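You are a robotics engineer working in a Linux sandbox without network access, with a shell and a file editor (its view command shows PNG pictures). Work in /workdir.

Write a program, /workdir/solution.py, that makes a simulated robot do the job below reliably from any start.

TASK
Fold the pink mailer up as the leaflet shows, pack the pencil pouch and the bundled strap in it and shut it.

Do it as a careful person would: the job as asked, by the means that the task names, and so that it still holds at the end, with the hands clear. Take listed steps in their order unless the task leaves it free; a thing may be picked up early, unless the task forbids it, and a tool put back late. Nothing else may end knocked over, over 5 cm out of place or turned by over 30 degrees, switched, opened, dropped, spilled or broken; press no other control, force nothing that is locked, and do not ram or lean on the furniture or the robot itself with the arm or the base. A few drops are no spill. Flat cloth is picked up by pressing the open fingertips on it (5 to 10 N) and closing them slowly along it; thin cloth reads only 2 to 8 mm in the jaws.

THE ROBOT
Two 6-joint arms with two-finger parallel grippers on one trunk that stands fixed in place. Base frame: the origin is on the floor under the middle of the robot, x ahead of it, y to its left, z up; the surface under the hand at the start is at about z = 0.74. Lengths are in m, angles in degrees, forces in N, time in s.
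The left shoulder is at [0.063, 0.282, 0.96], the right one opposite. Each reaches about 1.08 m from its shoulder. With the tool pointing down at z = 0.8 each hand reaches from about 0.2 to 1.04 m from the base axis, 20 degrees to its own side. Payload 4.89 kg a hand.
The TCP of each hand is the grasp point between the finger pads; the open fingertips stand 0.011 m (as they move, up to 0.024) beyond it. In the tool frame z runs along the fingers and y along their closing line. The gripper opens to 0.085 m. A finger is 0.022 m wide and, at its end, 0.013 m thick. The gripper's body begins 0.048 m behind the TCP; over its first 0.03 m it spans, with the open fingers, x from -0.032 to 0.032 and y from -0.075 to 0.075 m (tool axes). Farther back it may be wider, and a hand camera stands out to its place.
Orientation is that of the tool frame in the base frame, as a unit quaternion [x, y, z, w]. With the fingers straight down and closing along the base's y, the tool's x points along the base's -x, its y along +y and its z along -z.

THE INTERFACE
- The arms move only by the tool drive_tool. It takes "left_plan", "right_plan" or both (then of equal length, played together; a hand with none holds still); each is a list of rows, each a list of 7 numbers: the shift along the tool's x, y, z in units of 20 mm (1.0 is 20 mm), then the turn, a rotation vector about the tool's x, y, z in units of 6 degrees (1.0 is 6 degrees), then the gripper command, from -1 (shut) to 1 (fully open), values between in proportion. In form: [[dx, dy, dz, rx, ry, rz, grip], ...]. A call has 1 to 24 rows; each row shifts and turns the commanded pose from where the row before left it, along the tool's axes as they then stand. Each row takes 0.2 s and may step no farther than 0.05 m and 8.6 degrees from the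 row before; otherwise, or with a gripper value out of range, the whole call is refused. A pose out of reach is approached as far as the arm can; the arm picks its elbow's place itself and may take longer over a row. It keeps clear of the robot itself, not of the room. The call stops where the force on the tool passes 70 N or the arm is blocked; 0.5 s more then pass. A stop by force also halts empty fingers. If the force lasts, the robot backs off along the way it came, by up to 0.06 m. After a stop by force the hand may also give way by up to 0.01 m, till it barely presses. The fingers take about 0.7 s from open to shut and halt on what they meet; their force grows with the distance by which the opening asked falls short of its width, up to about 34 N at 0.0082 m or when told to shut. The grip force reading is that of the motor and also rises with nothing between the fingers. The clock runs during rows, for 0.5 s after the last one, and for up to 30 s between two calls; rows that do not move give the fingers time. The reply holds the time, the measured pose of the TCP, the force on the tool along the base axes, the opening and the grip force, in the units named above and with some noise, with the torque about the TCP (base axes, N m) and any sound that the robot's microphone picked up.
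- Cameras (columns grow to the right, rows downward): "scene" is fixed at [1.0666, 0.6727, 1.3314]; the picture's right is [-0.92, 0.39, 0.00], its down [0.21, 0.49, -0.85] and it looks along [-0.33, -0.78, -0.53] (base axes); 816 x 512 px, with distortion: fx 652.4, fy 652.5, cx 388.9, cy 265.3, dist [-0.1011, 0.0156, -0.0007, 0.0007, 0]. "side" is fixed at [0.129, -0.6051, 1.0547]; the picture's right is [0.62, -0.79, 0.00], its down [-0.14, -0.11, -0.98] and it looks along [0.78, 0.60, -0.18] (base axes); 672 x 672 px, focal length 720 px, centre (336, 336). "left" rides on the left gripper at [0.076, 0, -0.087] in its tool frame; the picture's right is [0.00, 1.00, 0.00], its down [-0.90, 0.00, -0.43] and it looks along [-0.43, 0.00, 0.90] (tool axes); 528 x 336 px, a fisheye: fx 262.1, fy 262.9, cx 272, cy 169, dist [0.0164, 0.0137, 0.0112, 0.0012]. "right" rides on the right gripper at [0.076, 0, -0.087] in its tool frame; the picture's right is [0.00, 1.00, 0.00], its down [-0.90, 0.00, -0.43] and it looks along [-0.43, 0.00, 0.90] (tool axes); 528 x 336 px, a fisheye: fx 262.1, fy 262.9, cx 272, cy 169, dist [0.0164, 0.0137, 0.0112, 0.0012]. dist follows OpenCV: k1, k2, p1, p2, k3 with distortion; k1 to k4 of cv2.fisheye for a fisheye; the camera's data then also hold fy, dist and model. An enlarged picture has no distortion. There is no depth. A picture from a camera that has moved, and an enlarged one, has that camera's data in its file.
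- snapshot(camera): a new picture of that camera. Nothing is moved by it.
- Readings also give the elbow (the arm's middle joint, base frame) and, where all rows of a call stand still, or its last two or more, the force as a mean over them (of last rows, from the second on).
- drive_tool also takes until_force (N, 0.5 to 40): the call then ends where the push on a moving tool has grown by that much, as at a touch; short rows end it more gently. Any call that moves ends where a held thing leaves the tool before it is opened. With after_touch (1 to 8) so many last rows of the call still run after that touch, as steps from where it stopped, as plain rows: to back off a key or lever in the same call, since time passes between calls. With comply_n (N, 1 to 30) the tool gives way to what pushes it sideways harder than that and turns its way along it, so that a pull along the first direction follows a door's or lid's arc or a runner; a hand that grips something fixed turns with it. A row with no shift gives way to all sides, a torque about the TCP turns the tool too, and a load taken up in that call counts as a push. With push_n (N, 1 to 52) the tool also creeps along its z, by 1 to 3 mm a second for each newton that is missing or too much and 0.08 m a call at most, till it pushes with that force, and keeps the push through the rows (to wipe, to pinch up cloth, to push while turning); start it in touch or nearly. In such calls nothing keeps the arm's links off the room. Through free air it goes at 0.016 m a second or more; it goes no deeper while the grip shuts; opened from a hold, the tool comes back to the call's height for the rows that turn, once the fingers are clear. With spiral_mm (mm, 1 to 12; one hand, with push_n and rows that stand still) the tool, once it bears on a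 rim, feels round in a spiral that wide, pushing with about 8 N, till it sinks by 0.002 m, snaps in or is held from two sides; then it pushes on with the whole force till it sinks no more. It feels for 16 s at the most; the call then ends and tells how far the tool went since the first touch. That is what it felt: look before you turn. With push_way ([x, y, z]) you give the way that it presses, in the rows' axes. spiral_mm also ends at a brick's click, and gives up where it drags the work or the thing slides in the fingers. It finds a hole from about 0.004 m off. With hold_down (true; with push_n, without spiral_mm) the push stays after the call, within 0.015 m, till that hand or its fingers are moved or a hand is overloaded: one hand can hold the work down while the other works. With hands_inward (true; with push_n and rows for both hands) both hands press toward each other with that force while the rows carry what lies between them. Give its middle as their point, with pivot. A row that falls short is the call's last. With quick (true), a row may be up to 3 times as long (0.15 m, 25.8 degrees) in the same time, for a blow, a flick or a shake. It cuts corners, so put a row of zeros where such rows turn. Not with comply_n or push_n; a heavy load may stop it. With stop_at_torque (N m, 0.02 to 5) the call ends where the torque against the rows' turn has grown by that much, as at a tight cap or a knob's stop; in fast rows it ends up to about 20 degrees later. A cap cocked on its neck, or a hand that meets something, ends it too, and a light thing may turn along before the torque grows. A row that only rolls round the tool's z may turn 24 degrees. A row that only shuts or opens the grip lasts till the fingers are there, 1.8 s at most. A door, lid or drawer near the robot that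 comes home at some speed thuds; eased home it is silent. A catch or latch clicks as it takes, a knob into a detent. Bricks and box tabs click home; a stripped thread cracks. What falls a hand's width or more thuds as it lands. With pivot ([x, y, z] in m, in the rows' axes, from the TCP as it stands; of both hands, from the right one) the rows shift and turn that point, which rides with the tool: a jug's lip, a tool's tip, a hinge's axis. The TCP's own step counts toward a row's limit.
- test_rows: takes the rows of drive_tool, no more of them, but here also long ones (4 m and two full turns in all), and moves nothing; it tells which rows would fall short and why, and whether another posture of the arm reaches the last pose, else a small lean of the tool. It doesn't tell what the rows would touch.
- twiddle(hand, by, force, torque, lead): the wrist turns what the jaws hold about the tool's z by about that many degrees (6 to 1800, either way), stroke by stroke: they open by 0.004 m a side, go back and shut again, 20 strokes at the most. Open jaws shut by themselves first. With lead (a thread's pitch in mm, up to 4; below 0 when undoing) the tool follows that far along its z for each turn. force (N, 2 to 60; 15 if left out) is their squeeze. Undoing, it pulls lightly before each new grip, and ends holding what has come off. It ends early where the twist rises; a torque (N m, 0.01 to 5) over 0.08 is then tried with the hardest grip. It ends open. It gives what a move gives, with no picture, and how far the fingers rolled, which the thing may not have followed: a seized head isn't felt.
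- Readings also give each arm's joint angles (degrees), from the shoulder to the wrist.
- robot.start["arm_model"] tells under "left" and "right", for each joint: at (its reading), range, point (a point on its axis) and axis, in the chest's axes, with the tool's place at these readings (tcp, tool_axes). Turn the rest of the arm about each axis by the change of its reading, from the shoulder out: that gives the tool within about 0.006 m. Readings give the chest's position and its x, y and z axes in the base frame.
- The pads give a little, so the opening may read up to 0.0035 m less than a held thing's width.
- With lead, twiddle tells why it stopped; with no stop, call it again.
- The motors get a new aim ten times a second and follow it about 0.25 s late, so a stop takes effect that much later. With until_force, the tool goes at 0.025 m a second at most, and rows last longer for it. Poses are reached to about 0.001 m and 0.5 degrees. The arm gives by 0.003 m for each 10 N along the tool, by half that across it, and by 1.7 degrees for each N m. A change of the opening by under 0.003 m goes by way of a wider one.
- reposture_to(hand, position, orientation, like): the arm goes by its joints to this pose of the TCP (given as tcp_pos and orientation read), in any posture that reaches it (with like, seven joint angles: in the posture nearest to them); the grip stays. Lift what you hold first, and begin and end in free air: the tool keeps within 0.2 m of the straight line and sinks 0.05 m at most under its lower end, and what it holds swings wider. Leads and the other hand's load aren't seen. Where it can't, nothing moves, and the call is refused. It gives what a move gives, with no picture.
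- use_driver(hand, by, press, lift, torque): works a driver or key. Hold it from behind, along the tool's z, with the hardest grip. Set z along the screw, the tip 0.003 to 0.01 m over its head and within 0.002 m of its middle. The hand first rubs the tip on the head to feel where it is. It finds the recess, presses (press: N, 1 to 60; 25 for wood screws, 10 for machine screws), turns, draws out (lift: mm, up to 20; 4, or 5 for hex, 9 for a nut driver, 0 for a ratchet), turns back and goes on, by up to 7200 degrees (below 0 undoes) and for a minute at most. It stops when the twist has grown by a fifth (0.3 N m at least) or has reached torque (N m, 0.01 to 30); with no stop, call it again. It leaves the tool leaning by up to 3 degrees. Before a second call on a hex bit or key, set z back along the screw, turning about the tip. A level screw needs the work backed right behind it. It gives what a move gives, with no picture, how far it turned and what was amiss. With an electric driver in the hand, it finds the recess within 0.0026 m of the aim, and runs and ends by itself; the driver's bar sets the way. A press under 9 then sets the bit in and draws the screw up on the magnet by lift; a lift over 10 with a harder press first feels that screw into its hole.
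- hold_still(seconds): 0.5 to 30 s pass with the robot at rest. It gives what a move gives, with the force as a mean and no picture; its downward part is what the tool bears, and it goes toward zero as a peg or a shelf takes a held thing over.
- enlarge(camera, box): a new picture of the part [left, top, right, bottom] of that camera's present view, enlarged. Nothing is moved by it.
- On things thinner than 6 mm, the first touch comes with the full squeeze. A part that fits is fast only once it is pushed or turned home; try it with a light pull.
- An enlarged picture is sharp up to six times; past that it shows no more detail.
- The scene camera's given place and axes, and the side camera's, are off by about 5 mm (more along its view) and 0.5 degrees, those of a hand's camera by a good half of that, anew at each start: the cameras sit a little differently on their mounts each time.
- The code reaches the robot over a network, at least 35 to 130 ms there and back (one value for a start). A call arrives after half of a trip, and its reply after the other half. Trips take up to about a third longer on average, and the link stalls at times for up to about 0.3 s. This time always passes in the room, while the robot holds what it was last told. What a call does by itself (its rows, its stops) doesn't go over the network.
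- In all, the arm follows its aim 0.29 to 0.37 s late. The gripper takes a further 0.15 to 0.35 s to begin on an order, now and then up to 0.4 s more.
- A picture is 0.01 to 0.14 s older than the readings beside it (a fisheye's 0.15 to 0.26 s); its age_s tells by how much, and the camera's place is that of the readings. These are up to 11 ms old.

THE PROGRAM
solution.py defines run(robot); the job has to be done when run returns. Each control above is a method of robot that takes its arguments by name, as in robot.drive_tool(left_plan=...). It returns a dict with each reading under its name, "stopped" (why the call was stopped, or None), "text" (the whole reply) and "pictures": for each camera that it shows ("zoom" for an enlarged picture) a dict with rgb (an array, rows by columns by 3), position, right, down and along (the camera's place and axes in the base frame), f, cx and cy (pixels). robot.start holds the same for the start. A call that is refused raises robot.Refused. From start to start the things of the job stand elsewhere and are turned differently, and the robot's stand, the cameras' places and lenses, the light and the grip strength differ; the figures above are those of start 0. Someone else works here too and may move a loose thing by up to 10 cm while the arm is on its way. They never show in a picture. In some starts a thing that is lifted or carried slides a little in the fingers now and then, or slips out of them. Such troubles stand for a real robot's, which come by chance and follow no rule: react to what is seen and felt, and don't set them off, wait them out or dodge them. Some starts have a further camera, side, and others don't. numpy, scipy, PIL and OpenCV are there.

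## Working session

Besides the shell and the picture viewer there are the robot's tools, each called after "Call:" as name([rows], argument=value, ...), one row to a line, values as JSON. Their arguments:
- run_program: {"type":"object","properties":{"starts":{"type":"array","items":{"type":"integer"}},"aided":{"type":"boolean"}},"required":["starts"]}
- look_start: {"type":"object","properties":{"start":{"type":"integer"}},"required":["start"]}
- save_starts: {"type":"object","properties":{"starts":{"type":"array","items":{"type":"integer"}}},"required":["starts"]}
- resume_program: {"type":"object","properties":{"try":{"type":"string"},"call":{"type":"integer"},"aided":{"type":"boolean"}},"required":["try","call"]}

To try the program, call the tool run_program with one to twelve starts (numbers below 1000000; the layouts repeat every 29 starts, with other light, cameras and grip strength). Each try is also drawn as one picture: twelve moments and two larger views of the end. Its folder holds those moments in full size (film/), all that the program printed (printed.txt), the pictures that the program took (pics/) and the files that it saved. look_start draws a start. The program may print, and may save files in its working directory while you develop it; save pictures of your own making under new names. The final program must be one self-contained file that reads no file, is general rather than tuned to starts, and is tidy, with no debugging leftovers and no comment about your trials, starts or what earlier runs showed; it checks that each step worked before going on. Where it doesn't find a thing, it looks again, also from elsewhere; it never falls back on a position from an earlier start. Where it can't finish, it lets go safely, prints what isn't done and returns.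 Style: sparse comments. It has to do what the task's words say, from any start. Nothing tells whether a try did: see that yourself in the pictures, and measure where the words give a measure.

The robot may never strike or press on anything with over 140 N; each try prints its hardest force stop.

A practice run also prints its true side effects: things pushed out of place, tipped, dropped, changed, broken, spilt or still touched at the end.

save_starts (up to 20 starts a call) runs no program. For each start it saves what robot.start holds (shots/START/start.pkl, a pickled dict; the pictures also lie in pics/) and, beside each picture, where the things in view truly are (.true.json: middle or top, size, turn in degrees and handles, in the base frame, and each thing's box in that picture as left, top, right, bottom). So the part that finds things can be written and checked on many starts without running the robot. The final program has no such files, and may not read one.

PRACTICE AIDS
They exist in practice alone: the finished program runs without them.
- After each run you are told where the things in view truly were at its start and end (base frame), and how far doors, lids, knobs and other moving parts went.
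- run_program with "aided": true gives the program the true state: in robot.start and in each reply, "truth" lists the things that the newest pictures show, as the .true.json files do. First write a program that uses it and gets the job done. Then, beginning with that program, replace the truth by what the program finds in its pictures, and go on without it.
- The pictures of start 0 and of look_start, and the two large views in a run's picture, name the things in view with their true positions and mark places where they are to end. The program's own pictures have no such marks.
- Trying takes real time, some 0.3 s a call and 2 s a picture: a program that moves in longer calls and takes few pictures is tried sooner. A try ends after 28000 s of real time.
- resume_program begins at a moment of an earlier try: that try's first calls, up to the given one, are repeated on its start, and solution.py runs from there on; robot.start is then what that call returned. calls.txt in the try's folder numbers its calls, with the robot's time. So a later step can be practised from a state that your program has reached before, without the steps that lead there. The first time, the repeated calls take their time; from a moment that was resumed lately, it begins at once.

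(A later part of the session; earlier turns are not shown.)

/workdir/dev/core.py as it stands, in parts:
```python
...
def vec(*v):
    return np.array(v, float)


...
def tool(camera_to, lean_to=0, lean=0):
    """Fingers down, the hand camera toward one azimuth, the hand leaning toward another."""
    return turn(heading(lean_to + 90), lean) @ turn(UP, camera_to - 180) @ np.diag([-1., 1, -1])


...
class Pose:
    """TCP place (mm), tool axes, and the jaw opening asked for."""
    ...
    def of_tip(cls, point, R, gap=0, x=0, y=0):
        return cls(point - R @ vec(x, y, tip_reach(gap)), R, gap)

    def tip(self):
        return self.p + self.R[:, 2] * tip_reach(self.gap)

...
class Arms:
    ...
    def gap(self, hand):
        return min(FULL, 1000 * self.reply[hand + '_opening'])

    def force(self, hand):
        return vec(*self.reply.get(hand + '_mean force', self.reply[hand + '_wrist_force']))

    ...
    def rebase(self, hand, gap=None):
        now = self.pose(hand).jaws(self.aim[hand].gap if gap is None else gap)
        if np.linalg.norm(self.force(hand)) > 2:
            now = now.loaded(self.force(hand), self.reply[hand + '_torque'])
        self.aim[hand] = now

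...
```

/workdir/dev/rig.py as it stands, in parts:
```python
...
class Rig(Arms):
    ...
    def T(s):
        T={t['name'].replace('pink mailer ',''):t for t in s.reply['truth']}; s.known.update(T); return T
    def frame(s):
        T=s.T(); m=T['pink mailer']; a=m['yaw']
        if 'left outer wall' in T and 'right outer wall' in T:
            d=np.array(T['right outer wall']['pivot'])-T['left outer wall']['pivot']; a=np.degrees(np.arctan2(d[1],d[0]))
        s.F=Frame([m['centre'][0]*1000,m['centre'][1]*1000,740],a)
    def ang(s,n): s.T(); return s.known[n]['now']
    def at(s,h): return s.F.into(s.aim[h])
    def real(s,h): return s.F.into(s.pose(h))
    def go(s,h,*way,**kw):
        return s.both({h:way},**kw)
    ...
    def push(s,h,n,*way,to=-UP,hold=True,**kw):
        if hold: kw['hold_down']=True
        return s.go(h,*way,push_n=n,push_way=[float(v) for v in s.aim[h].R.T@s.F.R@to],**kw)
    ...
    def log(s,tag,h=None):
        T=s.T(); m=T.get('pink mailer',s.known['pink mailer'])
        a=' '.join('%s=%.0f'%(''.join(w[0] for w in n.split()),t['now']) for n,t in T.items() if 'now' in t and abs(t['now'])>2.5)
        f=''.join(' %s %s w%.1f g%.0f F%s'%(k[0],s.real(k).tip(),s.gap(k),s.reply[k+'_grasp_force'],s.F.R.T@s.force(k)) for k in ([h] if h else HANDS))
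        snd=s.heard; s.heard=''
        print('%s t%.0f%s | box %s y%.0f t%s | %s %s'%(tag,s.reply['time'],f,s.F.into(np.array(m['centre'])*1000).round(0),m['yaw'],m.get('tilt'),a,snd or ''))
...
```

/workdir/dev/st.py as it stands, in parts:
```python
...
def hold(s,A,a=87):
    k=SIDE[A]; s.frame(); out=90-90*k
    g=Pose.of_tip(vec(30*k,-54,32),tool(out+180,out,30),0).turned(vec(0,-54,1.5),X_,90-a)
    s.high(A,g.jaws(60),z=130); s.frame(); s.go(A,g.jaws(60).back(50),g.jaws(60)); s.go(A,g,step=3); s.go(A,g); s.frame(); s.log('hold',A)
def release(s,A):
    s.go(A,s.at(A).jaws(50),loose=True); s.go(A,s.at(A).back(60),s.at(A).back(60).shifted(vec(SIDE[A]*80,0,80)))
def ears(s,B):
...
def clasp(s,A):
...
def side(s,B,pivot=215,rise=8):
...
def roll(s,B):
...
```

```bash
cd /workdir; cat dev/core.py; cat dev/rig.py
```

```text
import numpy as np
from scipy.spatial.transform import Rotation

HANDS = ('left', 'right')
UP = np.array([0., 0., 1.])
FULL = 85.0   # jaw opening, mm
PAD = 6.5     # pad thickness
CARD = 3.0


class Trouble(Exception):
    pass


def vec(*v):
    return np.array(v, float)


def unit(v):
    return np.asarray(v, float) / np.linalg.norm(v)


def turn(axis, degrees):
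    return Rotation.from_rotvec(unit(axis) * np.radians(degrees)).as_matrix()


def heading(degrees):
    return vec(np.cos(np.radians(degrees)), np.sin(np.radians(degrees)), 0)


def tool(camera_to, lean_to=0, lean=0):
    """Fingers down, the hand camera toward one azimuth, the hand leaning toward another."""
    return turn(heading(lean_to + 90), lean) @ turn(UP, camera_to - 180) @ np.diag([-1., 1, -1])


def tip_reach(gap):
    """How far the fingertips stand beyond the TCP."""
    return np.sqrt(57 ** 2 - (max(gap, 0) / 2 - 6.2) ** 2) - 33


class Pose:
    """TCP place (mm), tool axes, and the jaw opening asked for."""

    def __init__(self, p, R, gap):
        self.p, self.R, self.gap = np.asarray(p, float), R, gap

    @classmethod
    def of_tip(cls, point, R, gap=0, x=0, y=0):
        return cls(point - R @ vec(x, y, tip_reach(gap)), R, gap)

    def tip(self):
        return self.p + self.R[:, 2] * tip_reach(self.gap)

    def shifted(self, by):
        return Pose(self.p + by, self.R, self.gap)

    def back(self, by):
        return self.shifted(-by * self.R[:, 2])

    def turned(self, point, axis, degrees):
        Q = turn(axis, degrees)
        return Pose(point + Q @ (self.p - point), Q @ self.R, self.gap)

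    def jaws(self, gap):
        return Pose(self.p, self.R, gap)

    def loaded(self, force, torque):
        """The aim at which the yielding arm stands here under this load."""
        give = self.R @ (vec(.15, .15, .3) * (self.R.T @ force))
        twist = Rotation.from_rotvec(-np.radians(1.7) * np.asarray(torque)).as_matrix()
        return Pose(self.p - give, twist @ self.R, self.gap)

    def pressing(self, point, newtons):
        return self.loaded(UP * newtons, np.cross(point - self.p, UP * newtons) / 1000)


class Frame:
    """An upright frame in the base frame."""

    def __init__(self, origin, yaw):
        self.o, self.yaw, self.R = np.asarray(origin, float), yaw, turn(UP, yaw)

    def out(self, thing):
        if isinstance(thing, Pose):
            return Pose(self.out(thing.p), self.R @ thing.R, thing.gap)
        return self.o + np.asarray(thing) @ self.R.T

    def into(self, thing):
        if isinstance(thing, Pose):
            return Pose(self.into(thing.p), self.R.T @ thing.R, thing.gap)
        return (np.asarray(thing) - self.o) @ self.R


class Linkage:
    """Kinematics of one arm, from the model that the robot gives."""
    JOINTS = [0, 1, 3, 4, 5, 6]

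    def __init__(self, start, hand):
        model = start['arm_model'][hand]
        chest, axes = 1000 * vec(*start['chest position']), np.array(start['chest axes'])
        self.home = np.array(model['at'])[self.JOINTS]
        self.low, self.high = np.array(model['range'])[self.JOINTS].T
        self.points = chest + 1000 * np.array(model['point'])[self.JOINTS] @ axes
        self.axes = np.array([unit(a) for a in np.array(model['axis'])[self.JOINTS] @ axes])
        self.tcp = chest + 1000 * np.array(model['tcp']) @ axes
        self.tool = Rotation.from_matrix((np.array(model['tool_axes']) @ axes).T).as_matrix()

    def forward(self, q):
        """TCP, tool axes, and each joint's point and axis."""
        spins = Rotation.from_rotvec(self.axes * np.radians(q - self.home)[:, None]).as_matrix()
        R, shift, points, axes = np.eye(3), np.zeros(3), [], []
        for point, axis, spin in zip(self.points, self.axes, spins):
            points.append(R @ point + shift)
            axes.append(R @ axis)
            R = R @ spin
            shift = points[-1] - R @ point
        return R @ self.tcp + shift, R @ self.tool, np.array(points), np.array(axes)

    def follow(self, q, pose):
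        """The joint angles after going straight to the pose, limits aside; None if out of reach."""
        for _ in range(60):
            p, R, points, axes = self.forward(q)
            miss = np.r_[pose.p - p, 200 * Rotation.from_matrix(pose.R @ R.T).as_rotvec()]
            size = np.linalg.norm(miss)
            if size < 0.5:
                return q
            J = np.vstack([np.cross(axes, p - points).T, 200 * axes.T])
            change = np.degrees(J.T @ np.linalg.solve(J @ J.T + 25 * np.eye(6), miss * min(1, 70 / size)))
            q = q + change * min(1, 20 / np.abs(change).max())
        return None

    def posture(self, pose):
        """Joint angles for the pose with the elbow up and the wrist as at the start."""
        down = self.tool[:, 2]
        swing = Rotation.align_vectors([pose.R[:, 2]], [down])[0].as_matrix()
        q = self.follow(self.home, Pose(pose.p, swing @ self.tool, 0))
        q = q if q is None else self.follow(q, pose)
        if q is not None:
            q[5] = (q[5] + 180) % 360 - 180
        return q

    def allows(self, q, margin=3):
        return q is not None and bool(np.all(q > self.low + margin) and np.all(q < self.high - margin))


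class Arms:
    """Moves the hands through poses in the base frame and keeps track of their aims."""

    def __init__(self, robot):
        self.robot, self.reply, self.heard = robot, robot.start, ''
        self.aim = {}
        self.linkage = {hand: Linkage(robot.start, hand) for hand in HANDS}
        for hand in HANDS:
            self.rebase(hand, self.gap(hand) if self.gap(hand) > 6 else 0)

    def gap(self, hand):
        return min(FULL, 1000 * self.reply[hand + '_opening'])

    def force(self, hand):
        return vec(*self.reply.get(hand + '_mean force', self.reply[hand + '_wrist_force']))

    def pose(self, hand):
        R = Rotation.from_quat(self.reply[hand + '_orientation']).as_matrix()
        return Pose(1000 * vec(*self.reply[hand + '_tcp_pos']), R, self.gap(hand))

    def joints(self, hand):
        return np.array(self.reply[hand + '_joint angles'])[Linkage.JOINTS]

    def across(self, hand, start, goal):
        """Poses from start to goal: the fingertips go straight, the wrist turns within its limits."""
        arm = self.linkage[hand]
        a, b = arm.posture(start), arm.posture(goal)
        if a is None or not arm.allows(b):
            raise Trouble('the %s hand cannot reach its place' % hand)
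        n = int(np.abs(b - a)[3:].max() / 30) + 1
        return [Pose.of_tip(start.tip() + t * (goal.tip() - start.tip()), arm.forward(a + t * (b - a))[1], goal.gap)
                for t in np.arange(1, n) / n] + [goal]

    def rebase(self, hand, gap=None):
        now = self.pose(hand).jaws(self.aim[hand].gap if gap is None else gap)
        if np.linalg.norm(self.force(hand)) > 2:
            now = now.loaded(self.force(hand), self.reply[hand + '_torque'])
        self.aim[hand] = now

    def rows(self, paths, step, swing):
        at = {hand: self.aim[hand] for hand in paths}
        rows = {hand: [] for hand in paths}
        for goals in zip(*paths.values()):
            legs = {hand: (goal.p - at[hand].p, Rotation.from_matrix(at[hand].R.T @ goal.R).as_rotvec(), goal)
                    for hand, goal in zip(paths, goals)}
            n = max(max(np.linalg.norm(shift) / step, np.degrees(np.linalg.norm(spin)) / swing)
                    for shift, spin, _ in legs.values())
            n = max(1, int(np.ceil(n)))
            for hand, (shift, spin, goal) in legs.items():
                R = at[hand].R
                for gap in np.linspace(at[hand].gap, goal.gap, n + 1)[1:]:
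                    grip = np.clip(2 * gap / FULL - 1, -1, 1)
                    rows[hand].append([float(v) for v in (*(R.T @ shift / n / 20), *(np.degrees(spin) / n / 6), grip)])
                    R = R @ Rotation.from_rotvec(spin / n).as_matrix()
                at[hand] = goal
        return rows

    def move(self, paths, step=40, swing=8, **options):
        """Returns why the move was stopped, or None."""
        rows = self.rows(paths, step, swing)
        plain = not options
        if plain:
            rows = {hand: plan + [[0.] * 6 + plan[-1][6:]] for hand, plan in rows.items()}
        for first in range(0, len(next(iter(rows.values()))), 24):
            plans = {hand + '_plan': plan[first:first + 24] for hand, plan in rows.items()}
            self.reply = self.robot.drive_tool(**plans, **options)
            self.heard += str(self.reply.get('heard', ''))
            if self.reply['stopped']:
                for hand, plan in rows.items():
                    self.rebase(hand, (plan[first:first + 24][-1][6] + 1) * FULL / 2)
                return self.reply['stopped']
        for hand, path in paths.items():
            self.aim[hand] = path[-1]
            if plain and np.linalg.norm(self.force(hand)) < 2.5:
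                self.aim[hand] = self.pose(hand).jaws(path[-1].gap)
        return None

    def wait(self, seconds=0.5):
        self.reply = self.robot.hold_still(seconds=seconds)

np.set_printoptions(precision=1,suppress=True,linewidth=160)
class Rig(Arms):
    def __init__(s,robot):
        if 'arm_model' not in robot.start: robot.start['arm_model']=MODEL
        super().__init__(robot); s.cams={}; s.known={}; s.frame()
    def T(s):
        T={t['name'].replace('pink mailer ',''):t for t in s.reply['truth']}; s.known.update(T); return T
    def frame(s):
        T=s.T(); m=T['pink mailer']; a=m['yaw']
        if 'left outer wall' in T and 'right outer wall' in T:
            d=np.array(T['right outer wall']['pivot'])-T['left outer wall']['pivot']; a=np.degrees(np.arctan2(d[1],d[0]))
        s.F=Frame([m['centre'][0]*1000,m['centre'][1]*1000,740],a)
    def ang(s,n): s.T(); return s.known[n]['now']
    def at(s,h): return s.F.into(s.aim[h])
    def real(s,h): return s.F.into(s.pose(h))
    def go(s,h,*way,**kw):
        return s.both({h:way},**kw)
    def both(s,paths,loose=False,**kw):
        st=s.move({h:[s.F.out(p) for p in w] for h,w in paths.items()},**kw)
        if 'until_force' in kw: return st
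        if st and 'left the tool' in st and 'push_n' not in kw: print('  (lost)'); return s.both({h:w[-1:] for h,w in paths.items()},**kw)
        if st and 'push_n' in kw: print('  stop',str(st)[:100]); return st
        if st: print('  STOP',str(st)[:200]); s.log('abort'); raise SystemExit
        if 'push_n' in kw: return
        for h in paths:
            e=np.linalg.norm(s.pose(h).p-s.F.out(paths[h][-1]).p)
            if e>4 and not loose: print('  ! off',h,'%.1f'%e,s.force(h),s.reply['text'][-200:] if e>15 else '')
            if e>15 and not loose: s.log('abort'); raise SystemExit
    def push(s,h,n,*way,to=-UP,hold=True,**kw):
        if hold: kw['hold_down']=True
        return s.go(h,*way,push_n=n,push_way=[float(v) for v in s.aim[h].R.T@s.F.R@to],**kw)
    def pin(s,h,pose,n):
        s.go(h,pose.shifted(UP*8)); s.go(h,pose.shifted(-UP*6),until_force=3,step=3); s.push(h,n,*[s.at(h)]*4)
    def lift(s,h,by=60):
        s.rebase(h); s.go(h,s.at(h).shifted(UP*by),loose=True)
    def high(s,h,pose,z=170,**kw):
        a=s.at(h); up=lambda p:p.shifted(UP*max(0,z-p.tip()[2]))
        s.go(h,up(a),*[s.F.into(p) for p in s.across(h,s.F.out(up(a)),s.F.out(up(pose)))],**kw)
    def grip(s,h,gap): s.go(h,s.at(h).jaws(gap))
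    def log(s,tag,h=None):
        T=s.T(); m=T.get('pink mailer',s.known['pink mailer'])
        a=' '.join('%s=%.0f'%(''.join(w[0] for w in n.split()),t['now']) for n,t in T.items() if 'now' in t and abs(t['now'])>2.5)
        f=''.join(' %s %s w%.1f g%.0f F%s'%(k[0],s.real(k).tip(),s.gap(k),s.reply[k+'_grasp_force'],s.F.R.T@s.force(k)) for k in ([h] if h else HANDS))
        snd=s.heard; s.heard=''
        print('%s t%.0f%s | box %s y%.0f t%s | %s %s'%(tag,s.reply['time'],f,s.F.into(np.array(m['centre'])*1000).round(0),m['yaw'],m.get('tilt'),a,snd or ''))
    def zoom(s,cam,at=(0,0,30),size=300):
        if cam not in s.cams: s.cams[cam]=s.robot.start.get('pictures',{}).get(cam) or s.robot.snapshot(camera=cam)['pictures'][cam]
        c=s.cams[cam]
        if cam in HANDS:
            p=s.pose(cam); c=dict(c,position=p.p/1000+p.R@[.076,0,-.087],right=p.R@[0,1,0],down=p.R@[-.9,0,-.43],along=p.R@[-.43,0,.9])
        d=s.F.out(at)/1000-c['position']; z=d@c['along']
        u,v=c['cx']+c['f']*(d@c['right'])/z,c['cy']+c['f']*(d@c['down'])/z
        if cam in HANDS:
            q=np.array([u-c['cx'],v-c['cy']])/c['f']; n=np.linalg.norm(q); u,v=q/n*np.arctan(n)*c['f']+[c['cx'],c['cy']]; z=np.linalg.norm(d)
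        H,W=c['rgb'].shape[:2]; w=c['f']*size/1000/z/2; hh=w*H/W
        s.robot.enlarge(camera=cam,box=[int(max(0,u-w)),int(max(0,v-hh)),int(min(W,u+w)),int(min(H,v+hh))])

def paddle(point,R,toward,gap=0):
    """Pose whose tip corner/edge that leads in the direction `toward` lies at point."""
    d=R.T@unit(toward)
    return Pose.of_tip(point,R,gap,x=11*np.clip(d[0]*8,-1,1),y=(gap/2+PAD)*np.clip(d[1]*8,-1,1))
MODEL={'left': {'at': [-4.25, -0.05, 0.0, 112.15, 112.1, 90.0, -4.26], 'range': [[-170.0, 170.0], [-95.0, 112.0], [0.0, 0.0], [2.0, 164.0], [-66.0, 273.0], [-170.0, 170.0], [-175.0, 175.0]], 'point': [[0.06, 0.42, 0.0], [0.0702, 0.2824, 0.0], [0.0702, 0.2824, 0.0], [0.0602, 0.413, 0.425], [0.4224, 0.4399, 0.2775], [0.4318, 0.3133, 0.2775], [0.5315, 0.3207, 0.1775]], 'axis': [[0.0, 0.0, -1.0], [-0.0741, 0.9972, 0.0], [0.0, 0.0, 0.0], [-0.0741, 0.9972, 0.0], [0.0741, -0.9972, 0.0], [0.9972, 0.0741, 0.0], [0.0, 0.0, 1.0]], 'slides': [False, False, False, False, False, False, False], 'tcp': [0.5315, 0.3207, 0.0354], 'tool_axes': [[-1.0, 0.0002, 0.0], [0.0002, 1.0, 0.0], [0.0, 0.0, -1.0]]}, 'right': {'at': [12.19, 11.4, 0.0, 96.14, 107.53, 89.95, 12.19], 'range': [[-170.0, 170.0], [-95.0, 112.0], [0.0, 0.0], [2.0, 164.0], [-66.0, 273.0], [-170.0, 170.0], [-175.0, 175.0]], 'point': [[0.06, -0.42, 0.0], [0.0309, -0.2851, 0.0], [0.0309, -0.2851, 0.0], [0.1406, -0.3954, 0.4166], [0.506, -0.3165, 0.2985], [0.4791, -0.1923, 0.2985], [0.5769, -0.1712, 0.1984]], 'axis': [[0.0, 0.0, 1.0], [-0.2112, 0.9774, 0.0], [0.0, 0.0, 0.0], [-0.2112, 0.9774, 0.0], [0.2112, -0.9774, 0.0], [-0.9774, -0.2112, 0.0002], [-0.0004, 0.0007, -1.0]], 'slides': [False, False, False, False, False, False, False], 'tcp': [0.5768, -0.171, 0.0564], 'tool_axes': [[-1.0, -0.0001, 0.0004], [-0.0001, 1.0, 0.0007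], [-0.0004, 0.0007, -1.0]]}}
```

```bash
cd /workdir; cat dev/st.py; cat dev/x3.py; cat dev/x2.py; cat dev/p.sh; cat dev/mont.py
```

```text
X_,Y_=vec(1,0,0),vec(0,1,0)
def fwall(X,a,r,n=1.5):
    a=np.radians(a); return vec(X,-54,1.5)+r*vec(0,-np.cos(a),np.sin(a))+n*vec(0,-np.sin(a),-np.cos(a))
def bwall(X,a,r,n=1.5):
    return fwall(X,a,r,n)*[1,-1,1]
def reframe(s):
    s.frame()
def front(s,A='left',B='right',X=35):
    pa=paddle(vec(-10,40,3),tool(135,135,33),-UP)
    R=tool(0,-90,4); near=lambda p,w=FULL:Pose.of_tip(p,R,w,y=w/2)
    pb=near(vec(X,-119,.45))
    s.high(A,pa); s.pin(A,pa,30); s.high(B,pb)
    for N,aa in ((12,(5,10,15,20,25)),(10,(5,10,15,20,25,30,35,40))):
        s.frame()
        s.go(B,pb.shifted(UP*8)); s.go(B,pb.shifted(-UP*.5),step=3)
        s.push(B,N,*[s.at(B)]*5,to=Y_)
        p=s.at(B); a0=s.ang('front wall')
        s.push(B,N,*[p.shifted(fwall(X,a+a0,58.8)-fwall(X,a0,58.8)) for a in aa],to=Y_,step=3); s.log('lift',B)
        s.rebase(B)
        if N==12: s.go(B,s.at(B).shifted(vec(0,-14,-8)),loose=True)
    s.frame()
    def sweep(a):
        if a<=90: return near(fwall(X,a,58.8)-UP*14,np.interp(a,(55,90),(60,30)))
        return near(fwall(X,a,45),30)
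    s.go(B,*[sweep(a) for a in (60,70,80,90,100,110,120,130,137,143)],step=8); s.log('over',B)
    s.go(B,*[sweep(a) for a in (130,115,100,90)]); s.lift(A,30); s.go(A,s.at(A).shifted(vec(-120,0,130))); s.frame()
    g=Pose.of_tip(vec(X,-54,32),tool(0),0)
    s.go(B,g.jaws(30)); s.go(B,g); s.log('pinch',B)
def carry(s,h,to):
    g=s.at(h); tilt=lambda p:p.turned(vec(0,270,0),X_,-14)
    s.go(h,tilt(g),step=10,swing=4); s.wait(1); s.log('tilted',h)
    s.F=to; s.go(h,tilt(g),step=15,swing=3); s.go(h,g,step=10); s.wait(1); s.log('carried',h)
def back(s,A='right',B='left'):
    g=s.at(A)
    s.go(A,g.turned(vec(215,50,0),vec(-145,215,0),16),step=10,swing=4); s.log('rolled',A)
    R=tool(0,180,52)
    push=lambda a,r=187:Pose.of_tip(bwall(-63,a,r,0)+(vec(0,0,-14)*np.cos(np.radians(min(a,90)))+bwall(0,a,0,10)-bwall(0,a,0,0)),R,0)
    p=Pose.of_tip(vec(-60,238,12),R,0); s.high(B,p.shifted(-X_*70)); s.go(B,p.shifted(-X_*70),p); s.log('under',B)
    s.go(A,g,swing=4,step=10); s.grip(A,60); s.go(A,s.at(A).shifted(UP*60)); s.log('rests'); assert s.T()['pink mailer']['centre'][2]<.755
    pa=paddle(vec(45,-20,3),tool(270,0,20),-UP)
    s.high(A,pa,z=100); s.go(A,pa.shifted(UP*25)); s.go(A,pa.shifted(UP*2),step=5); s.push(A,25,*[s.at(A)]*5); s.log('pinned'); s.frame()
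    s.go(B,*[push(a) for a in range(15,86,10)],step=25); s.log('85',B)
    s.go(B,*[push(a) for a in (75,65,55,45,40)]); s.log('free',B)
    s.lift(A,90); s.frame(); pa=paddle(vec(143,-12,3),tool(0,0,27),-UP)
    s.high(A,pa,z=100); s.pin(A,pa,25)
    s.go(B,*[push(a) for a in range(45,136,10)],step=25); s.log('135',B)
    s.go(B,pressb(133,180,-50),pressb(133),step=15); s.log('slid',B)
    overb(s,A,B)
R2=tool(0,90,20); pressb=lambda a,r=50,X=-20:Pose.of_tip(bwall(X,a,r),R2,0,y=PAD*np.sign((R2.T@-Y_)[1]))
def overb(s,A,B):
    s.go(B,*[pressb(a) for a in (150,158,166,174,180)],step=4,loose=True); s.log('over',B)
    s.go(B,pressb(140),Pose.of_tip(vec(-20,65,50),tool(0,90,12)),Pose.of_tip(vec(-20,150,60),tool(0)),Pose.of_tip(vec(-170,140,130),tool(0)),loose=True); s.log('free',B)
    s.lift(A,100); s.log('free')
SIDE={'right':1,'left':-1}; OTHER={'right':'left','left':'right'}
def hold(s,A,a=87):
    k=SIDE[A]; s.frame(); out=90-90*k
    g=Pose.of_tip(vec(30*k,-54,32),tool(out+180,out,30),0).turned(vec(0,-54,1.5),X_,90-a)
    s.high(A,g.jaws(60),z=130); s.frame(); s.go(A,g.jaws(60).back(50),g.jaws(60)); s.go(A,g,step=3); s.go(A,g); s.frame(); s.log('hold',A)
def release(s,A):
    s.go(A,s.at(A).jaws(50),loose=True); s.go(A,s.at(A).back(60),s.at(A).back(60).shifted(vec(SIDE[A]*80,0,80)))
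def ears(s,B):
    k=SIDE[B]; out=90-90*k; R=tool(out+180,out,50)
    for j in (1,-1):
        def at(e,r=31 if j>0 else 27):
            u=vec(k*np.cos(np.radians(e)),-j*np.sin(np.radians(e)),0); n=vec(k*np.sin(np.radians(e)),j*np.cos(np.radians(e)),0)
            c=vec(k*87.5,j*54,24)+r*u+1.5*n
            return Pose.of_tip(c,R,0,x=11,y=PAD*np.clip((R.T@-n)[1]*4,-1,1))
        p=at(0).shifted(vec(-k*5,48,0) if j>0 else vec(0,-22,0))
        s.high(B,p.back(70),z=120); s.go(B,p.back(70),p); pass
        s.go(B,*[at(e) for e in range(0,91,15)],step=10); pass
        s.go(B,*[at(e) for e in (105,120,135,145)],step=10); pass
        s.go(B,at(120),at(95),at(95).shifted(X_*k*45),at(95).shifted(X_*k*45).back(50)); s.log('free',B)
def clasp(s,A):
    k=SIDE[A]; B=OTHER[A]; R=tool(270,270,25); bw=s.ang('back wall')
    s.go(B,s.at(B).turned(vec(0,-54,1.5),X_,s.ang('front wall')-bw-3),swing=2,loose=True)
    g=Pose.of_tip(vec(k*87.5,6.5,22),R,0); w=g.shifted(X_*k*7).jaws(50)
    s.high(A,w.back(70),z=120); s.go(A,w.back(70),w); s.go(A,g,step=2); s.go(A,g); s.log('clasp',A)
    release(s,B); z=s.real(A).p[2]-(85-bw)/1.1; print('bw',bw)
    for i in range(12):
        s.go(A,s.at(A).shifted(-UP*np.clip(s.real(A).p[2]-z,1,3)),step=3,loose=True); print(' %.1f %.1f %.1f'%(s.at(A).p[2]-z,s.real(A).p[2]-z,s.force(A)[2]),end=';')
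        if s.real(A).p[2]<z+.7: break
    s.log('pressed',A)
    s.go(A,s.at(A).shifted(-.35*s.F.R.T@-s.force(A)),loose=True); s.log('eased',A)
def side(s,B,pivot=215,rise=8):
    k=SIDE[B]; A=OTHER[B]; out=90-90*k; g=s.at(A)
    s.go(A,g.turned(vec(-k*pivot,0,0),Y_,-k*rise),step=5)
    def on(X,Z,a,L,spin):
        n=vec(-k*np.sin(np.radians(a)),0,np.cos(np.radians(a))); R=turn(heading(out+90),L)@tool(out+180+k*spin)
        return paddle(vec(k*X,-5,Z)-1.5*n,R,n)
    arc=lambda a,L,spin,r=83:on(90.7+r*np.cos(np.radians(a)),1.5+r*np.sin(np.radians(a)),a,L,spin)
    p=arc(15,55,0); s.high(B,p.shifted(X_*k*50),z=90); s.go(B,p.shifted(X_*k*50),p); pass
    s.both({A:[g],B:[arc(26,55,0)]},step=6,loose=True); s.log('down',B)
    s.go(B,arc(35,55,0),arc(45,55,0),step=12); s.log('45',B); s.go(B,arc(55,52,0),arc(65,46,20),arc(75,40,45),arc(85,34,70),arc(92,30,90,90),step=12); s.log('90',B)
    for f,L in ((20,28),(40,22),(60,12),(80,0),(95,-10)):
        t=np.radians(min(f,90)); a=np.radians(f)
        s.go(B,on(90.7-6.9*np.sin(t)-40*np.sin(a),60.6+6.9*np.cos(t)+40*np.cos(a),90+f,L,90),step=8)
        if f>90: s.log('f%d'%f,B)
def roll(s,B):
    k=SIDE[B]; out=90-90*k
    def tip(X,Z,L,gap=0,Y=-5,F=0):
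        R=turn(heading(out+90),L)@tool(270,270,F)
        return Pose.of_tip(vec(k*X,Y,Z),R,gap,y=(gap/2)*np.sign((R.T@(-k*X_))[1]))
    s.go(B,*[tip(44,59,-12,w) for w in (0,8,16,24,32,40,48,56,62)])
    s.go(B,*[tip(*p) for p in ((44,48,-5,55),(48,38,0,46),(51,26,0,43),(54,15,0,39),(63,15,0,30),(70,16,0,23),(76,18,0,17))],step=10,loose=True); s.log('closed',B)
    s.go(B,tip(78,24,0,16,10,20),tip(78,26,0,16,26,42),loose=True); s.log('leant',B)
    s.go(B,tip(84,22,-2,12.4,26,42),loose=True); s.log('in',B)
    for n in (25,45):
        s.push(B,n,*[s.at(B)]*8); s.log('push',B); s.rebase(B)
    s.go(B,tip(82,24,0,12.4,26,42),loose=True); s.go(B,s.at(B).jaws(50),loose=True); s.go(B,s.at(B).shifted(UP*80),loose=True); s.log('up',B)

def run(robot):
    s=Rig(robot); side(s,'left'); roll(s,'left'); release(s,'right'); hold(s,'left'); ears(s,'right'); side(s,'right',92,12); roll(s,'right'); release(s,'left'); s.log('done')

def run(robot):
    s=Rig(robot); front(s); carry(s,'right',Frame([670,60,740],-90)); back(s)
d=$(ls -d /workdir/runs/* | tail -1); n=$(wc -c < $d/printed.txt); if [ $n -gt 2900 ]; then head -c $((n-2800)) $d/printed.txt | cut -c1-210; fi; echo; tail -1 $d/calls.txt
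import sys,glob,os
from PIL import Image,ImageDraw
# mont.py run [glob-ish indices] -> tmp/m.png
run=sorted(glob.glob('/workdir/runs/'+sys.argv[1]+'*'))[-1] if sys.argv[1]!='last' else sorted(glob.glob('/workdir/runs/*'))[-1]
fs=[f for f in sorted(glob.glob(run+'/pics/*.png')) if not os.path.basename(f).startswith('000')]
sel=sys.argv[2] if len(sys.argv)>2 else ':'
if sel=='film': fs=sorted(glob.glob(run+'/film/*.png'))
elif ':' in sel: fs=eval('fs[%s]'%sel)
else: fs=[fs[int(i)] for i in sel.split(',')]
cols=int(sys.argv[3]) if len(sys.argv)>3 else min(3,len(fs)); w=int(sys.argv[4]) if len(sys.argv)>4 else 520
ims=[Image.open(f) for f in fs]; ims=[i.resize((w,int(w*i.size[1]/i.size[0]))) for i in ims]
rows=[ims[i:i+cols] for i in range(0,len(ims),cols)]; hs=[max(i.size[1] for i in r) for r in rows]
M=Image.new('RGB',(cols*w,sum(hs))); d=ImageDraw.Draw(M); k=0
for j,r in enumerate(rows):
    for i,im in enumerate(r):
        M.paste(im,(i*w,sum(hs[:j]))); d.text((i*w+3,sum(hs[:j])+3),os.path.basename(fs[k]),fill=(255,255,0)); k+=1
M.save('/workdir/tmp/m.png'); print(run,len(fs))
```

```bash
cd /workdir; cat > dev/x3.py <<'E'

def run(robot):
    s=Rig(robot); clasp(s,'left'); s.frame(); ears(s,'right'); side(s,'right'); roll(s,'right'); release(s,'left'); hold(s,'right'); side(s,'left',92,12); roll(s,'left'); release(s,'right'); s.log('done')
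E
cat dev/core.py dev/rig.py dev/st.py dev/x3.py > solution.py
```

```text
(no output)
```

Call:
resume_program(try="040_start3", call=63, aided=true)

```text
start 3: the program ran to its end; ended at 292 s after 71 calls; force stops 0; side effects: none; picture: runs/051_start3/film.png
truly, at the start (base frame, m): pink mailer middle [0.749, 0.101, 0.741], turned -94.0 degrees; pencil pouch middle [0.968, 0.3, 0.749], turned -123.0 degrees; pink mailer inside top [0.753, 0.101, 0.743], turned -94.0 degrees; bundled strap middle [0.779, -0.179, 0.748], turned -32.0 degrees; pink mailer left front ear middle [0.674, 0.217, 0.741], turned to -0.0 degrees (shut 90.0, open 0.0); pivot pin middle [0.715, -0.27, 0.763], turned -90.0 degrees; pink mailer right inner wall middle [0.737, -0.084, 0.741], turned to 0.0 degrees (shut 90.0, open 0.0); pink mailer right front ear middle [0.66, -0.005, 0.741], turned to -0.0 degrees (shut 90.0, open 0.0); pink mailer right wall top middle [0.739, -0.052, 0.741], turned to 0.0 degrees (shut 90.0, open 0.0); pink mailer left inner wall middle [0.76, 0.286, 0.741], turned to 0.0 degrees (shut 90.0, open 0.0); ball grip middle [0.715, -0.355, 0.758], turned -90.0 degrees; pink mailer left wall top middle [0.758, 0.254, 0.741], turned to 0.0 degrees (shut 90.0, open 0.0); return spring middle [0.785, -0.27, 0.755], turned -90.0 degrees; pink mailer left outer wall middle [0.756, 0.221, 0.741], turned to -0.0 degrees (shut 90.0, open 0.0); pink mailer right outer wall middle [0.741, -0.019, 0.741], turned to -0.0 degrees (shut 90.0, open 0.0); pink mailer front wall middle [0.666, 0.106, 0.741], turned to 0.0 degrees (shut 90.0, open 0.0)
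truly, at the end (base frame, m): pink mailer middle [0.669, 0.043, 0.741], turned -90.0 degrees; pencil pouch middle [0.968, 0.3, 0.749], turned -123.0 degrees; pink mailer inside top [0.673, 0.043, 0.743], turned -90.0 degrees; bundled strap middle [0.779, -0.179, 0.748], turned -32.0 degrees; pink mailer left inner wall middle [0.669, 0.145, 0.804], turned to 70.9 degrees (shut 90.0, open 0.0); pink mailer left lid wing middle [0.741, 0.144, 0.852], turned to 0.9 degrees (shut 90.0, open 0.0); pink mailer left wall top middle [0.669, 0.172, 0.79], turned to 38.0 degrees (shut 90.0, open 0.0); pink mailer left back ear middle [0.705, 0.135, 0.773], turned to 78.8 degrees (shut 90.0, open 0.0); pink mailer left outer wall middle [0.669, 0.153, 0.764], turned to 50.0 degrees (shut 90.0, open 0.0); pink mailer left front ear middle [0.627, 0.138, 0.776], turned to 72.7 degrees (shut 90.0, open 0.0); pink mailer lid middle [0.74, 0.043, 0.852], turned to 0.2 degrees (shut 90.0, open 0.0); pink mailer back wall middle [0.727, 0.043, 0.771], turned to 80.8 degrees (shut 90.0, open 0.0); pink mailer tuck flap middle [0.752, 0.043, 0.929], turned to 1.2 degrees (shut 90.0, open 0.0); pink mailer right inner wall middle [0.668, -0.058, 0.806], turned to 64.1 degrees (shut 90.0, open 0.0); pink mailer front wall middle [0.605, 0.043, 0.769], turned to 70.8 degrees (shut 90.0, open 0.0); pink mailer right wall top middle [0.668, -0.085, 0.791], turned to 40.9 degrees (shut 90.0, open 0.0)
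truly, parts that move: pink mailer left front ear turns from 90 (shut) to 0 (open) degrees: -0 at the start, -0 to 92 on the way, 72.7 at the end; pink mailer right inner wall turns from 90 (shut) to 0 (open) degrees: 0 at the start, -1.6 to 108.5 on the way, 64.1 at the end; pink mailer right front ear turns from 90 (shut) to 0 (open) degrees: -0 at the start, -0.7 to 141 on the way, 72.1 at the end; pink mailer right wall top turns from 90 (shut) to 0 (open) degrees: 0 at the start, -2.3 to 71.1 on the way, 40.9 at the end; pink mailer left inner wall turns from 90 (shut) to 0 (open) degrees: 0 at the start, 0 to 122.2 on the way, 70.9 at the end; pink mailer left wall top turns from 90 (shut) to 0 (open) degrees: 0 at the start, 0 to 70.6 on the way, 38 at the end; pink mailer left outer wall turns from 90 (shut) to 0 (open) degrees: -0 at the start, -0 to 90.5 on the way, 50 at the end; pink mailer right outer wall turns from 90 (shut) to 0 (open) degrees: -0 at the start, -8 to 90.4 on the way, 51 at the end
16.8] w13.2 g1 F[-1.5 -4.2 19.1] | box [2. 3. 1.] y-90 t0 | riw=108 row=90 lfe=88 rwt=70 rbe=90 rfe=90 lbe=88 fw=86 
push t226 r [89.2 24.3 15.7] w13.2 g2 F[-0.6 -5.2 42.7] | box [2. 3. 1.] y-90 t0 | riw=108 row=90 lfe=88 rwt=70 rbe=90 rfe=90 lbe=88 fw=86 bw=82 
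up t231 r [89.8 19.9 94.9] w50.9 g0 F[-0.   0.6 -0.3] | box [1. 1. 3.] y-91 t1 | lfe=88 lbe=89 riw=64 rwt=41 rbe=80 rfe=83 row=51 fw=86 
  ! off right 4.5 [-3.5  2.1 10.4] 
  ! off right 4.3 [-0.1  0.5 10. ] 
  ! off right 4.2 [-0.2 -1.  11.6] 
hold t245 r [ 18.7 -56.6  35.8] w3.1 g19 F[ 1.  -0.2 11.6] | box [0. 0. 1.] y-91 t0 | fw=86 rfe=87 riw=75 row=71 rwt=38 rbe=84 bw=76 lfe=72 lbe=71 
down t254 l [-172.6   -5.3   26.8] w0.0 g14 F[-1.2  0.2 -2.1] | box [ 2. -1.  1.] y-91 t0 | liw=7 fw=87 lwt=8 rfe=87 riw=75 low=21 row=71 rwt=38 lfe=72 lbe=71 rbe=84 bw=77 
45 t256 l [-156.9   -4.4   49.1] w0.0 g14 F[-1.2 -0.  -0.8] | box [ 2. -1.  1.] y-91 t0 | liw=5 fw=86 lwt=6 rfe=87 riw=75 low=41 row=71 lfe=81 lbe=71 rwt=38 rbe=84 
90 t260 l [-94.   -5.7  88.8] w0.0 g20 F[-1.2 -0.1  0.6] | box [ 2. -1.  1.] y-91 t0 | liw=4 fw=86 lwt=5 rfe=87 riw=75 low=90 lfe=90 lbe=90 row=71 rwt=38 rbe=84 
f95 t268 l [-47.8  -4.5  59.2] w0.0 g19 F[-0.7  0.2  2.7] | box [ 2. -1.  1.] y-91 t0 | liw=30 fw=86 lwt=68 rfe=87 low=90 lfe=90 lbe=96 riw=75 bw=77 row=71 rwt=38 
closed t274 l [-83.6  -5.   15.7] w17.5 g5 F[ 3.6 -1.6 -0.2] | box [ 0. -1.  6.] y-91 t4 | liw=122 low=90 lfe=90 lwt=48 lbe=90 fw=90 rfe=88 riw=74 row=71 rwt=39 bw=78 rbe=84 
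leant t276 l [-84.9  25.4  25.6] w17.3 g2 F[ 3.  -2.5  1.7] | box [0. 0. 1.] y-91 t0 | liw=121 low=90 lwt=49 lbe=90 fw=86 lfe=90 rfe=87 riw=74 row=70 rwt=40 bw=79 
in t278 l [-87.4  25.8  24.1] w13.0 g2 F[ 5.6 -1.3  3. ] | box [0. 0. 1.] y-91 t0 | liw=122 low=90 lwt=54 lbe=90 fw=86 lfe=90 rfe=87 riw=74 row=70 rwt=40 bw=80 
push t281 l [-88.1  25.9  17.6] w12.5 g0 F[ 3.3 -2.7 20.4] | box [0. 0. 1.] y-91 t0 | liw=115 low=90 lbe=90 lwt=62 fw=86 lfe=90 rfe=86 riw=73 row=69 rwt=42 bw=81 
push t283 l [-87.8  25.2  15.9] w12.3 g0 F[ 3.7 -1.8 41.7] | box [0. 0. 1.] y-91 t0 | liw=109 low=90 lbe=89 lwt=70 fw=86 lfe=90 rfe=86 riw=73 row=68 bw=82 rwt=42 
up t288 l [-88.5  24.9  93.1] w50.4 g0 F[1.  0.4 0.1] | box [ 0. -1.  1.] y-91 t0 | fw=86 liw=71 rfe=86 lwt=38 riw=73 lbe=80 low=50 lfe=84 row=67 rwt=43 
done t292 l [-88.5  24.8  92.9] w50.4 g0 F[-0.4 -0.  -0.4] r [130.2 -61.4 166.5] w49.8 g0 F[-0.5  0.1 -0.5] | box [-0.  1.  1.] y-90 t0 | liw=71 lwt=38 lbe=79 low=50 lfe=73 bw=81 riw=64 fw=71 rwt=41
```

```bash
cd /workdir; sh dev/p.sh; echo; cat runs/048*/printed.txt | cut -c1-220; echo; cat runs/049*/printed.txt | cut -c1-220
```

```text
clasp t160 l [-88.    6.5  21.6] w3.0 g19 F[-0.6  1.4  0.6] | box [ 0. -1.  2.] y-92 t0 | lfe=89 lbe=89 fw=79 bw=75 
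bw 75.9
 5.3 8.2 4.4; 2.3 7.7 11.7; -0.7 6.3 13.5; -3.7 3.2 13.1; -6.7 -0.2 10.9;pressed t169 l [-86.9   5.5  13.2] w2.8 g20 F[-0.1 -5.3 10.9] | box [-0.  1.  2.] y-92 t0 | lfe=90 lbe=90 fw=86 bw=84 
eased t170 l [-86.9   5.5  13.1] w2.8 g19 F[-0.9  1.4  4.9] | box [-0.  1.  2.] y-92 t0 | lfe=90 lbe=90 fw=86 bw=84 
free t181 r [175.6  20.8  47.6] w0.1 g18 F[-0.3  0.5  0.1] | box [ 0. -1.  2.] y-91 t0 | lfe=90 lbe=90 fw=86 rbe=74 bw=85 
free t192 r [178.3 -26.5  46.8] w0.1 g18 F[-0.9  0.6  0.6] | box [-1. -1.  2.] y-92 t0 | lfe=91 lbe=91 fw=86 bw=85 rfe=72 
down t199 r [172.2  -4.9  28.6] w0.1 g15 F[ 0.4  0.  -1.2] | box [ 1. -1.  6.] y-91 t2 | riw=11 lfe=90 lbe=90 rwt=13 row=16 rfe=72 fw=86 rbe=63 
45 t200 r [157.6  -4.4  49.7] w0.1 g14 F[ 4.9  0.2 -2.3] | box [-2. -0.  8.] y-92 t4 | riw=11 lfe=92 rwt=27 lbe=92 low=4 row=25 rfe=72 rbe=66 fw=85 bw=82 
90 t204 r [94.6 -4.9 88.5] w0.1 g18 F[1.2 0.5 0. ] | box [-2. -2.  2.] y-93 t0 | riw=4 lfe=92 lbe=92 rwt=23 row=82 rfe=88 rbe=88 fw=85 
f95 t212 r [48.4 -5.5 59.6] w0.1 g18 F[0.3 1.2 2.6] | box [-1. -1.  1.] y-92 t0 | riw=26 lfe=91 lbe=91 rwt=71 row=90 rfe=90 rbe=90 fw=85 bw=82 
closed t218 r [84.  -4.6 17.1] w17.2 g1 F[-1.8  0.8 -1.2] | box [ 0. -1.  3.] y-92 t1 | riw=100 row=89 rwt=71 lfe=90 rfe=89 rbe=89 lbe=90 fw=86 
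le

134 292.2 s drive_tool

leant [85.3 27.3 23.1] w13.8 g1 [-0.6 -0.5  0.1] [89.8, 64.8, 111.1] tab 80.2 3.7 
w11.5 [87.3 27.8 19.6] w11.5 g1 [-1.1  2.1  1. ] [90.1, 66.7, 113.2] tab 84.3 3.3 
  press [86.9 27.4 16.3] w11.1 g1 [-4.8 -0.1 19.6] [90.0, 76.0, 103.9] tab 83.9 2.3 
w11.0 [87.5 28.3 19.9] w11.1 g1 [-1.2  2.   0. ] [89.9, 71.6, 108.4] tab 84.2 2.8 
  press [86.7 28.7 16.2] w11.1 g0 [-2.7  1.1 17.9] [90.2, 78.6, 101.3] tab 83.8 1.9 
eased [87.4 28.6 19.7] w11.1 g1 [-1.2  2.4  1. ] [89.8, 74.2, 105.6] tab 83.9 2.5 
open [87.5 26.2 22.2] w50.6 g0 [-0.7  0.2  0.5] [89.7, 73.7, 105.3] tab 83.0 2.6 
up [ 89.9  26.  102.8] w50.6 g0 [-0.7 -0.4 -0.5] [89.7, 73.7, 105.3] tab 83.0 2.6 

push20 [84.8 26.9 15.8] w16.2 g0 [-1.4  0.4 16.1] [89.6, 80.4, 98.8] tab 83.1 1.8 82.7 ['heard: click, click'] ['stopped', 'text', 'heard', 'truth', 'pictures']
push35 [84.8 26.4 14.2] w16.2 g0 [-1.9  0.2 33.1] [89.6, 85.0, 95.0] tab 83.8 1.2 83.0 [] ['stopped', 'text', 'truth', 'pictures']
push50 [84.2 26.1 13.6] w16.8 g1 [-2.7 -1.6 48.5] [89.8, 87.9, 91.5] tab 83.2 0.9 83.3 [] ['stopped', 'text', 'truth', 'pictures']
eased [86.5 24.6 14.3] w16.4 g0 [2.9 2.7 6.5] [89.4, 88.1, 91.2] tab 83.1 0.9 83.4 [] ['stopped', 'text', 'truth', 'pictures']
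up [86.9 21.8 96.1] w50.8 g0 [ 0.3 -0.2  0.1] [89.5, 88.1, 91.2] tab 83.1 0.9 83.4 [] ['stopped', 'text', 'truth', 'pictures']
```

```bash
cd /workdir; awk '$2>216 && $2<232' runs/051*/calls.txt; awk '$2>272 && $2<284' runs/051*/calls.txt; grep -E '^(leant|in|push|closed)' runs/051*/printed.txt | head -5 | cut -c1-200; ls runs/048*; ls runs/051*
```

```text
99 217.7 s drive_tool
100 219.8 s drive_tool
101 221.6 s drive_tool
102 223.9 s drive_tool
103 226.3 s drive_tool
104 227.4 s drive_tool
105 230.0 s drive_tool
106 231.4 s drive_tool
125 274.1 s drive_tool
126 276.2 s drive_tool
127 277.9 s drive_tool
128 281.0 s drive_tool
129 283.3 s drive_tool
closed t218 r [84.  -4.6 17.1] w17.2 g1 F[-1.8  0.8 -1.2] | box [ 0. -1.  3.] y-92 t1 | riw=100 row=89 rwt=71 lfe=90 rfe=89 rbe=89 lbe=90 fw=86 
leant t220 r [86.7 25.5 26.9] w17.2 g0 F[-1.6 -0.5  1.1] | box [2. 4. 3.] y-89 t1 | riw=102 row=89 rwt=70 lfe=88 rbe=89 rfe=89 lbe=89 fw=86 
in t222 r [89.4 25.7 23.1] w13.2 g3 F[-5.6 -1.2  2.4] | box [2. 4. 2.] y-89 t0 | riw=108 row=90 rwt=70 lfe=88 rbe=90 rfe=90 lbe=88 fw=86 
push t224 r [89.2 24.8 16.8] w13.2 g1 F[-1.5 -4.2 19.1] | box [2. 3. 1.] y-90 t0 | riw=108 row=90 lfe=88 rwt=70 rbe=90 rfe=90 lbe=88 fw=86 
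push t226 r [89.2 24.3 15.7] w13.2 g2 F[-0.6 -5.2 42.7] | box [2. 3. 1.] y-90 t0 | riw=108 row=90 lfe=88 rwt=70 rbe=90 rfe=90 lbe=88 fw=86 bw=82 
calls.txt
film
film.png
pics
printed.txt
solution.py
calls.txt
film
film.png
printed.txt
solution.py
```

```bash
cd /workdir; cat >> dev/rig.py <<'E'
def tab(s,B,tag):
    o,t,i=[s.ang(B+n) for n in (' outer wall',' wall top',' inner wall')]; a=np.radians(np.cumsum([o,t,i]))
    X,Z=vec(90.8,1.5)+vec(59,6.85,60.2)@np.c_[np.cos(a),np.sin(a)]
    F=s.F; s.frame(); p=s.real(B).tip(); f=s.F.R.T@s.force(B); s.F=F
    print(tag,p,'w%.1f g%.0f'%(s.gap(B),s.reply[B+'_grasp_force']),f,[o,t,i],'tab %.1f %.1f'%(X,Z),s.heard); s.heard=''
E
cat > dev/x3.py <<'E'

def run(robot):
    s=Rig(robot); B='right'; k=1
    P=lambda X,Z,w:Pose.of_tip(vec(k*X,26,Z),tool(270,270,42),w)
    tab(s,B,'start')
    s.go(B,P(86,24,17),loose=True); tab(s,B,'w17')
    s.go(B,P(86,12,17),loose=True,step=4); tab(s,B,'down')
    s.go(B,P(87,12,13.5),loose=True); tab(s,B,'13.5')
    s.go(B,P(87.5,12,10.3),loose=True); tab(s,B,'10.3')
    s.go(B,P(87.5,12,7),loose=True); tab(s,B,'7')
    s.go(B,P(87.5,12,13),loose=True); tab(s,B,'13')
    s.push(B,40,*[s.at(B)]*8); tab(s,B,'push'); s.rebase(B)
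    s.go(B,P(87.5,24,13),loose=True); tab(s,B,'up')
E
cat dev/core.py dev/rig.py dev/st.py dev/x3.py > solution.py
```

```text
(no output)
```

Call:
resume_program(try="051_start3", call=100, aided=true)

```text
start 3: the program ran to its end; ended at 233 s after 8 calls; force stops 0; side effects: order box left front ear is still touched; order box left back ear is still touched; order box right roll is still touched; order box right inner is still touched; picture: runs/052_start3/film.png
truly, at the start (base frame, m): pink mailer middle [0.749, 0.101, 0.741], turned -94.0 degrees; pencil pouch middle [0.968, 0.3, 0.749], turned -123.0 degrees; pink mailer inside top [0.753, 0.101, 0.743], turned -94.0 degrees; bundled strap middle [0.779, -0.179, 0.748], turned -32.0 degrees; pink mailer left front ear middle [0.674, 0.217, 0.741], turned to -0.0 degrees (shut 90.0, open 0.0); pivot pin middle [0.715, -0.27, 0.763], turned -90.0 degrees; pink mailer right inner wall middle [0.737, -0.084, 0.741], turned to 0.0 degrees (shut 90.0, open 0.0); pink mailer right front ear middle [0.66, -0.005, 0.741], turned to -0.0 degrees (shut 90.0, open 0.0); pink mailer right wall top middle [0.739, -0.052, 0.741], turned to 0.0 degrees (shut 90.0, open 0.0); pink mailer left inner wall middle [0.76, 0.286, 0.741], turned to 0.0 degrees (shut 90.0, open 0.0); ball grip middle [0.715, -0.355, 0.758], turned -90.0 degrees; pink mailer left wall top middle [0.758, 0.254, 0.741], turned to 0.0 degrees (shut 90.0, open 0.0); return spring middle [0.785, -0.27, 0.755], turned -90.0 degrees; pink mailer left outer wall middle [0.756, 0.221, 0.741], turned to -0.0 degrees (shut 90.0, open 0.0); pink mailer right outer wall middle [0.741, -0.019, 0.741], turned to -0.0 degrees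 (shut 90.0, open 0.0); pink mailer front wall middle [0.666, 0.106, 0.741], turned to 0.0 degrees (shut 90.0, open 0.0)
truly, at the end (base frame, m): pink mailer middle [0.667, 0.053, 0.742], turned -91.0 degrees; pencil pouch middle [0.968, 0.3, 0.749], turned -123.0 degrees; pink mailer inside top [0.671, 0.053, 0.743], turned -91.0 degrees; bundled strap middle [0.779, -0.179, 0.748], turned -32.0 degrees; pink mailer right outer wall middle [0.665, -0.038, 0.771], turned to 89.5 degrees (shut 90.0, open 0.0); pink mailer right inner wall middle [0.665, -0.031, 0.772], turned to 93.7 degrees (shut 90.0, open 0.0); pink mailer right back ear middle [0.699, -0.035, 0.772], turned to 89.7 degrees (shut 90.0, open 0.0); pink mailer left front ear middle [0.636, 0.142, 0.771], turned to 88.5 degrees (shut 90.0, open 0.0); pink mailer right wall top middle [0.665, -0.035, 0.801], turned to 86.0 degrees (shut 90.0, open 0.0); pink mailer left back ear middle [0.702, 0.14, 0.772], turned to 88.6 degrees (shut 90.0, open 0.0); pink mailer right front ear middle [0.633, -0.034, 0.771], turned to 89.4 degrees (shut 90.0, open 0.0); pink mailer left outer wall middle [0.669, 0.173, 0.742], turned to 0.9 degrees (shut 90.0, open 0.0); pink mailer left wall top middle [0.67, 0.206, 0.743], turned to 0.6 degrees (shut 90.0, open 0.0); pink mailer right lid wing middle [0.732, -0.049, 0.853], turned to 0.5 degrees (shut 90.0, open 0.0); pink mailer back wall middle [0.724, 0.052, 0.771], turned to 83.2 degrees (shut 90.0, open 0.0); pink mailer left inner wall middle [0.67, 0.239, 0.744], turned to 0.4 degrees (shut 90.0, open 0.0)
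truly, parts that move: pink mailer left front ear turns from 90 (shut) to 0 (open) degrees: -0 at the start, -0 to 92.1 on the way, 88.5 at the end; pink mailer right inner wall turns from 90 (shut) to 0 (open) degrees: 0 at the start, -1.8 to 109.6 on the way, 93.7 at the end; pink mailer right front ear turns from 90 (shut) to 0 (open) degrees: -0 at the start, -0.7 to 142.3 on the way, 89.4 at the end; pink mailer right wall top turns from 90 (shut) to 0 (open) degrees: 0 at the start, -2.5 to 86.2 on the way, 86 at the end; pink mailer left inner wall turns from 90 (shut) to 0 (open) degrees: 0 at the start, 0 to 0.4 on the way, 0.4 at the end; pink mailer left wall top turns from 90 (shut) to 0 (open) degrees: 0 at the start, 0 to 0.6 on the way, 0.6 at the end; pink mailer left outer wall turns from 90 (shut) to 0 (open) degrees: -0 at the start, -0 to 3.8 on the way, 0.9 at the end; pink mailer right outer wall turns from 90 (shut) to 0 (open) degrees: -0 at the start, -8.4 to 90.4 on the way, 89.5 at the end
start [83.9 -1.7 20.1] w16.4 g2 [-0.4 -1.2 -1.1] [89.2, 74.6, 96.8] tab 75.2 3.0 
w17 [88.  26.  23.9] w17.6 g0 [1.2 0.5 0.1] [89.8, 69.6, 108.9] tab 82.8 2.7 
down [89.  27.3 17.6] w16.8 g0 [ 2.   0.1 11.2] [90.0, 69.5, 108.9] tab 82.7 2.7 
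13.5 [89.  27.4 17.7] w14.2 g1 [-0.8 -0.2 10.4] [89.8, 69.5, 108.9] tab 82.7 2.8 
10.3 [87.5 27.3 17.6] w12.0 g3 [-4.3 -2.2 10.3] [90.3, 68.9, 109.6] tab 82.8 2.7 
7 [87.9 26.9 16.9] w9.5 g9 [-4.7 -0.6  8.2] [90.0, 77.0, 103.3] tab 84.4 1.8 
13 [88.5 27.9 16.6] w12.7 g0 [-2.2 -1.8  8.3] [89.5, 80.5, 98.8] tab 83.3 1.5 click, click
push [88.2 26.5 14.4] w12.7 g0 [-1.  -3.6 34. ] [89.5, 86.2, 94.2] tab 84.4 0.8 
up [89.  26.3 15.2] w13.3 g1 [-1.9  0.3  3.8] [89.5, 86.0, 93.7] tab 83.6 0.8
```

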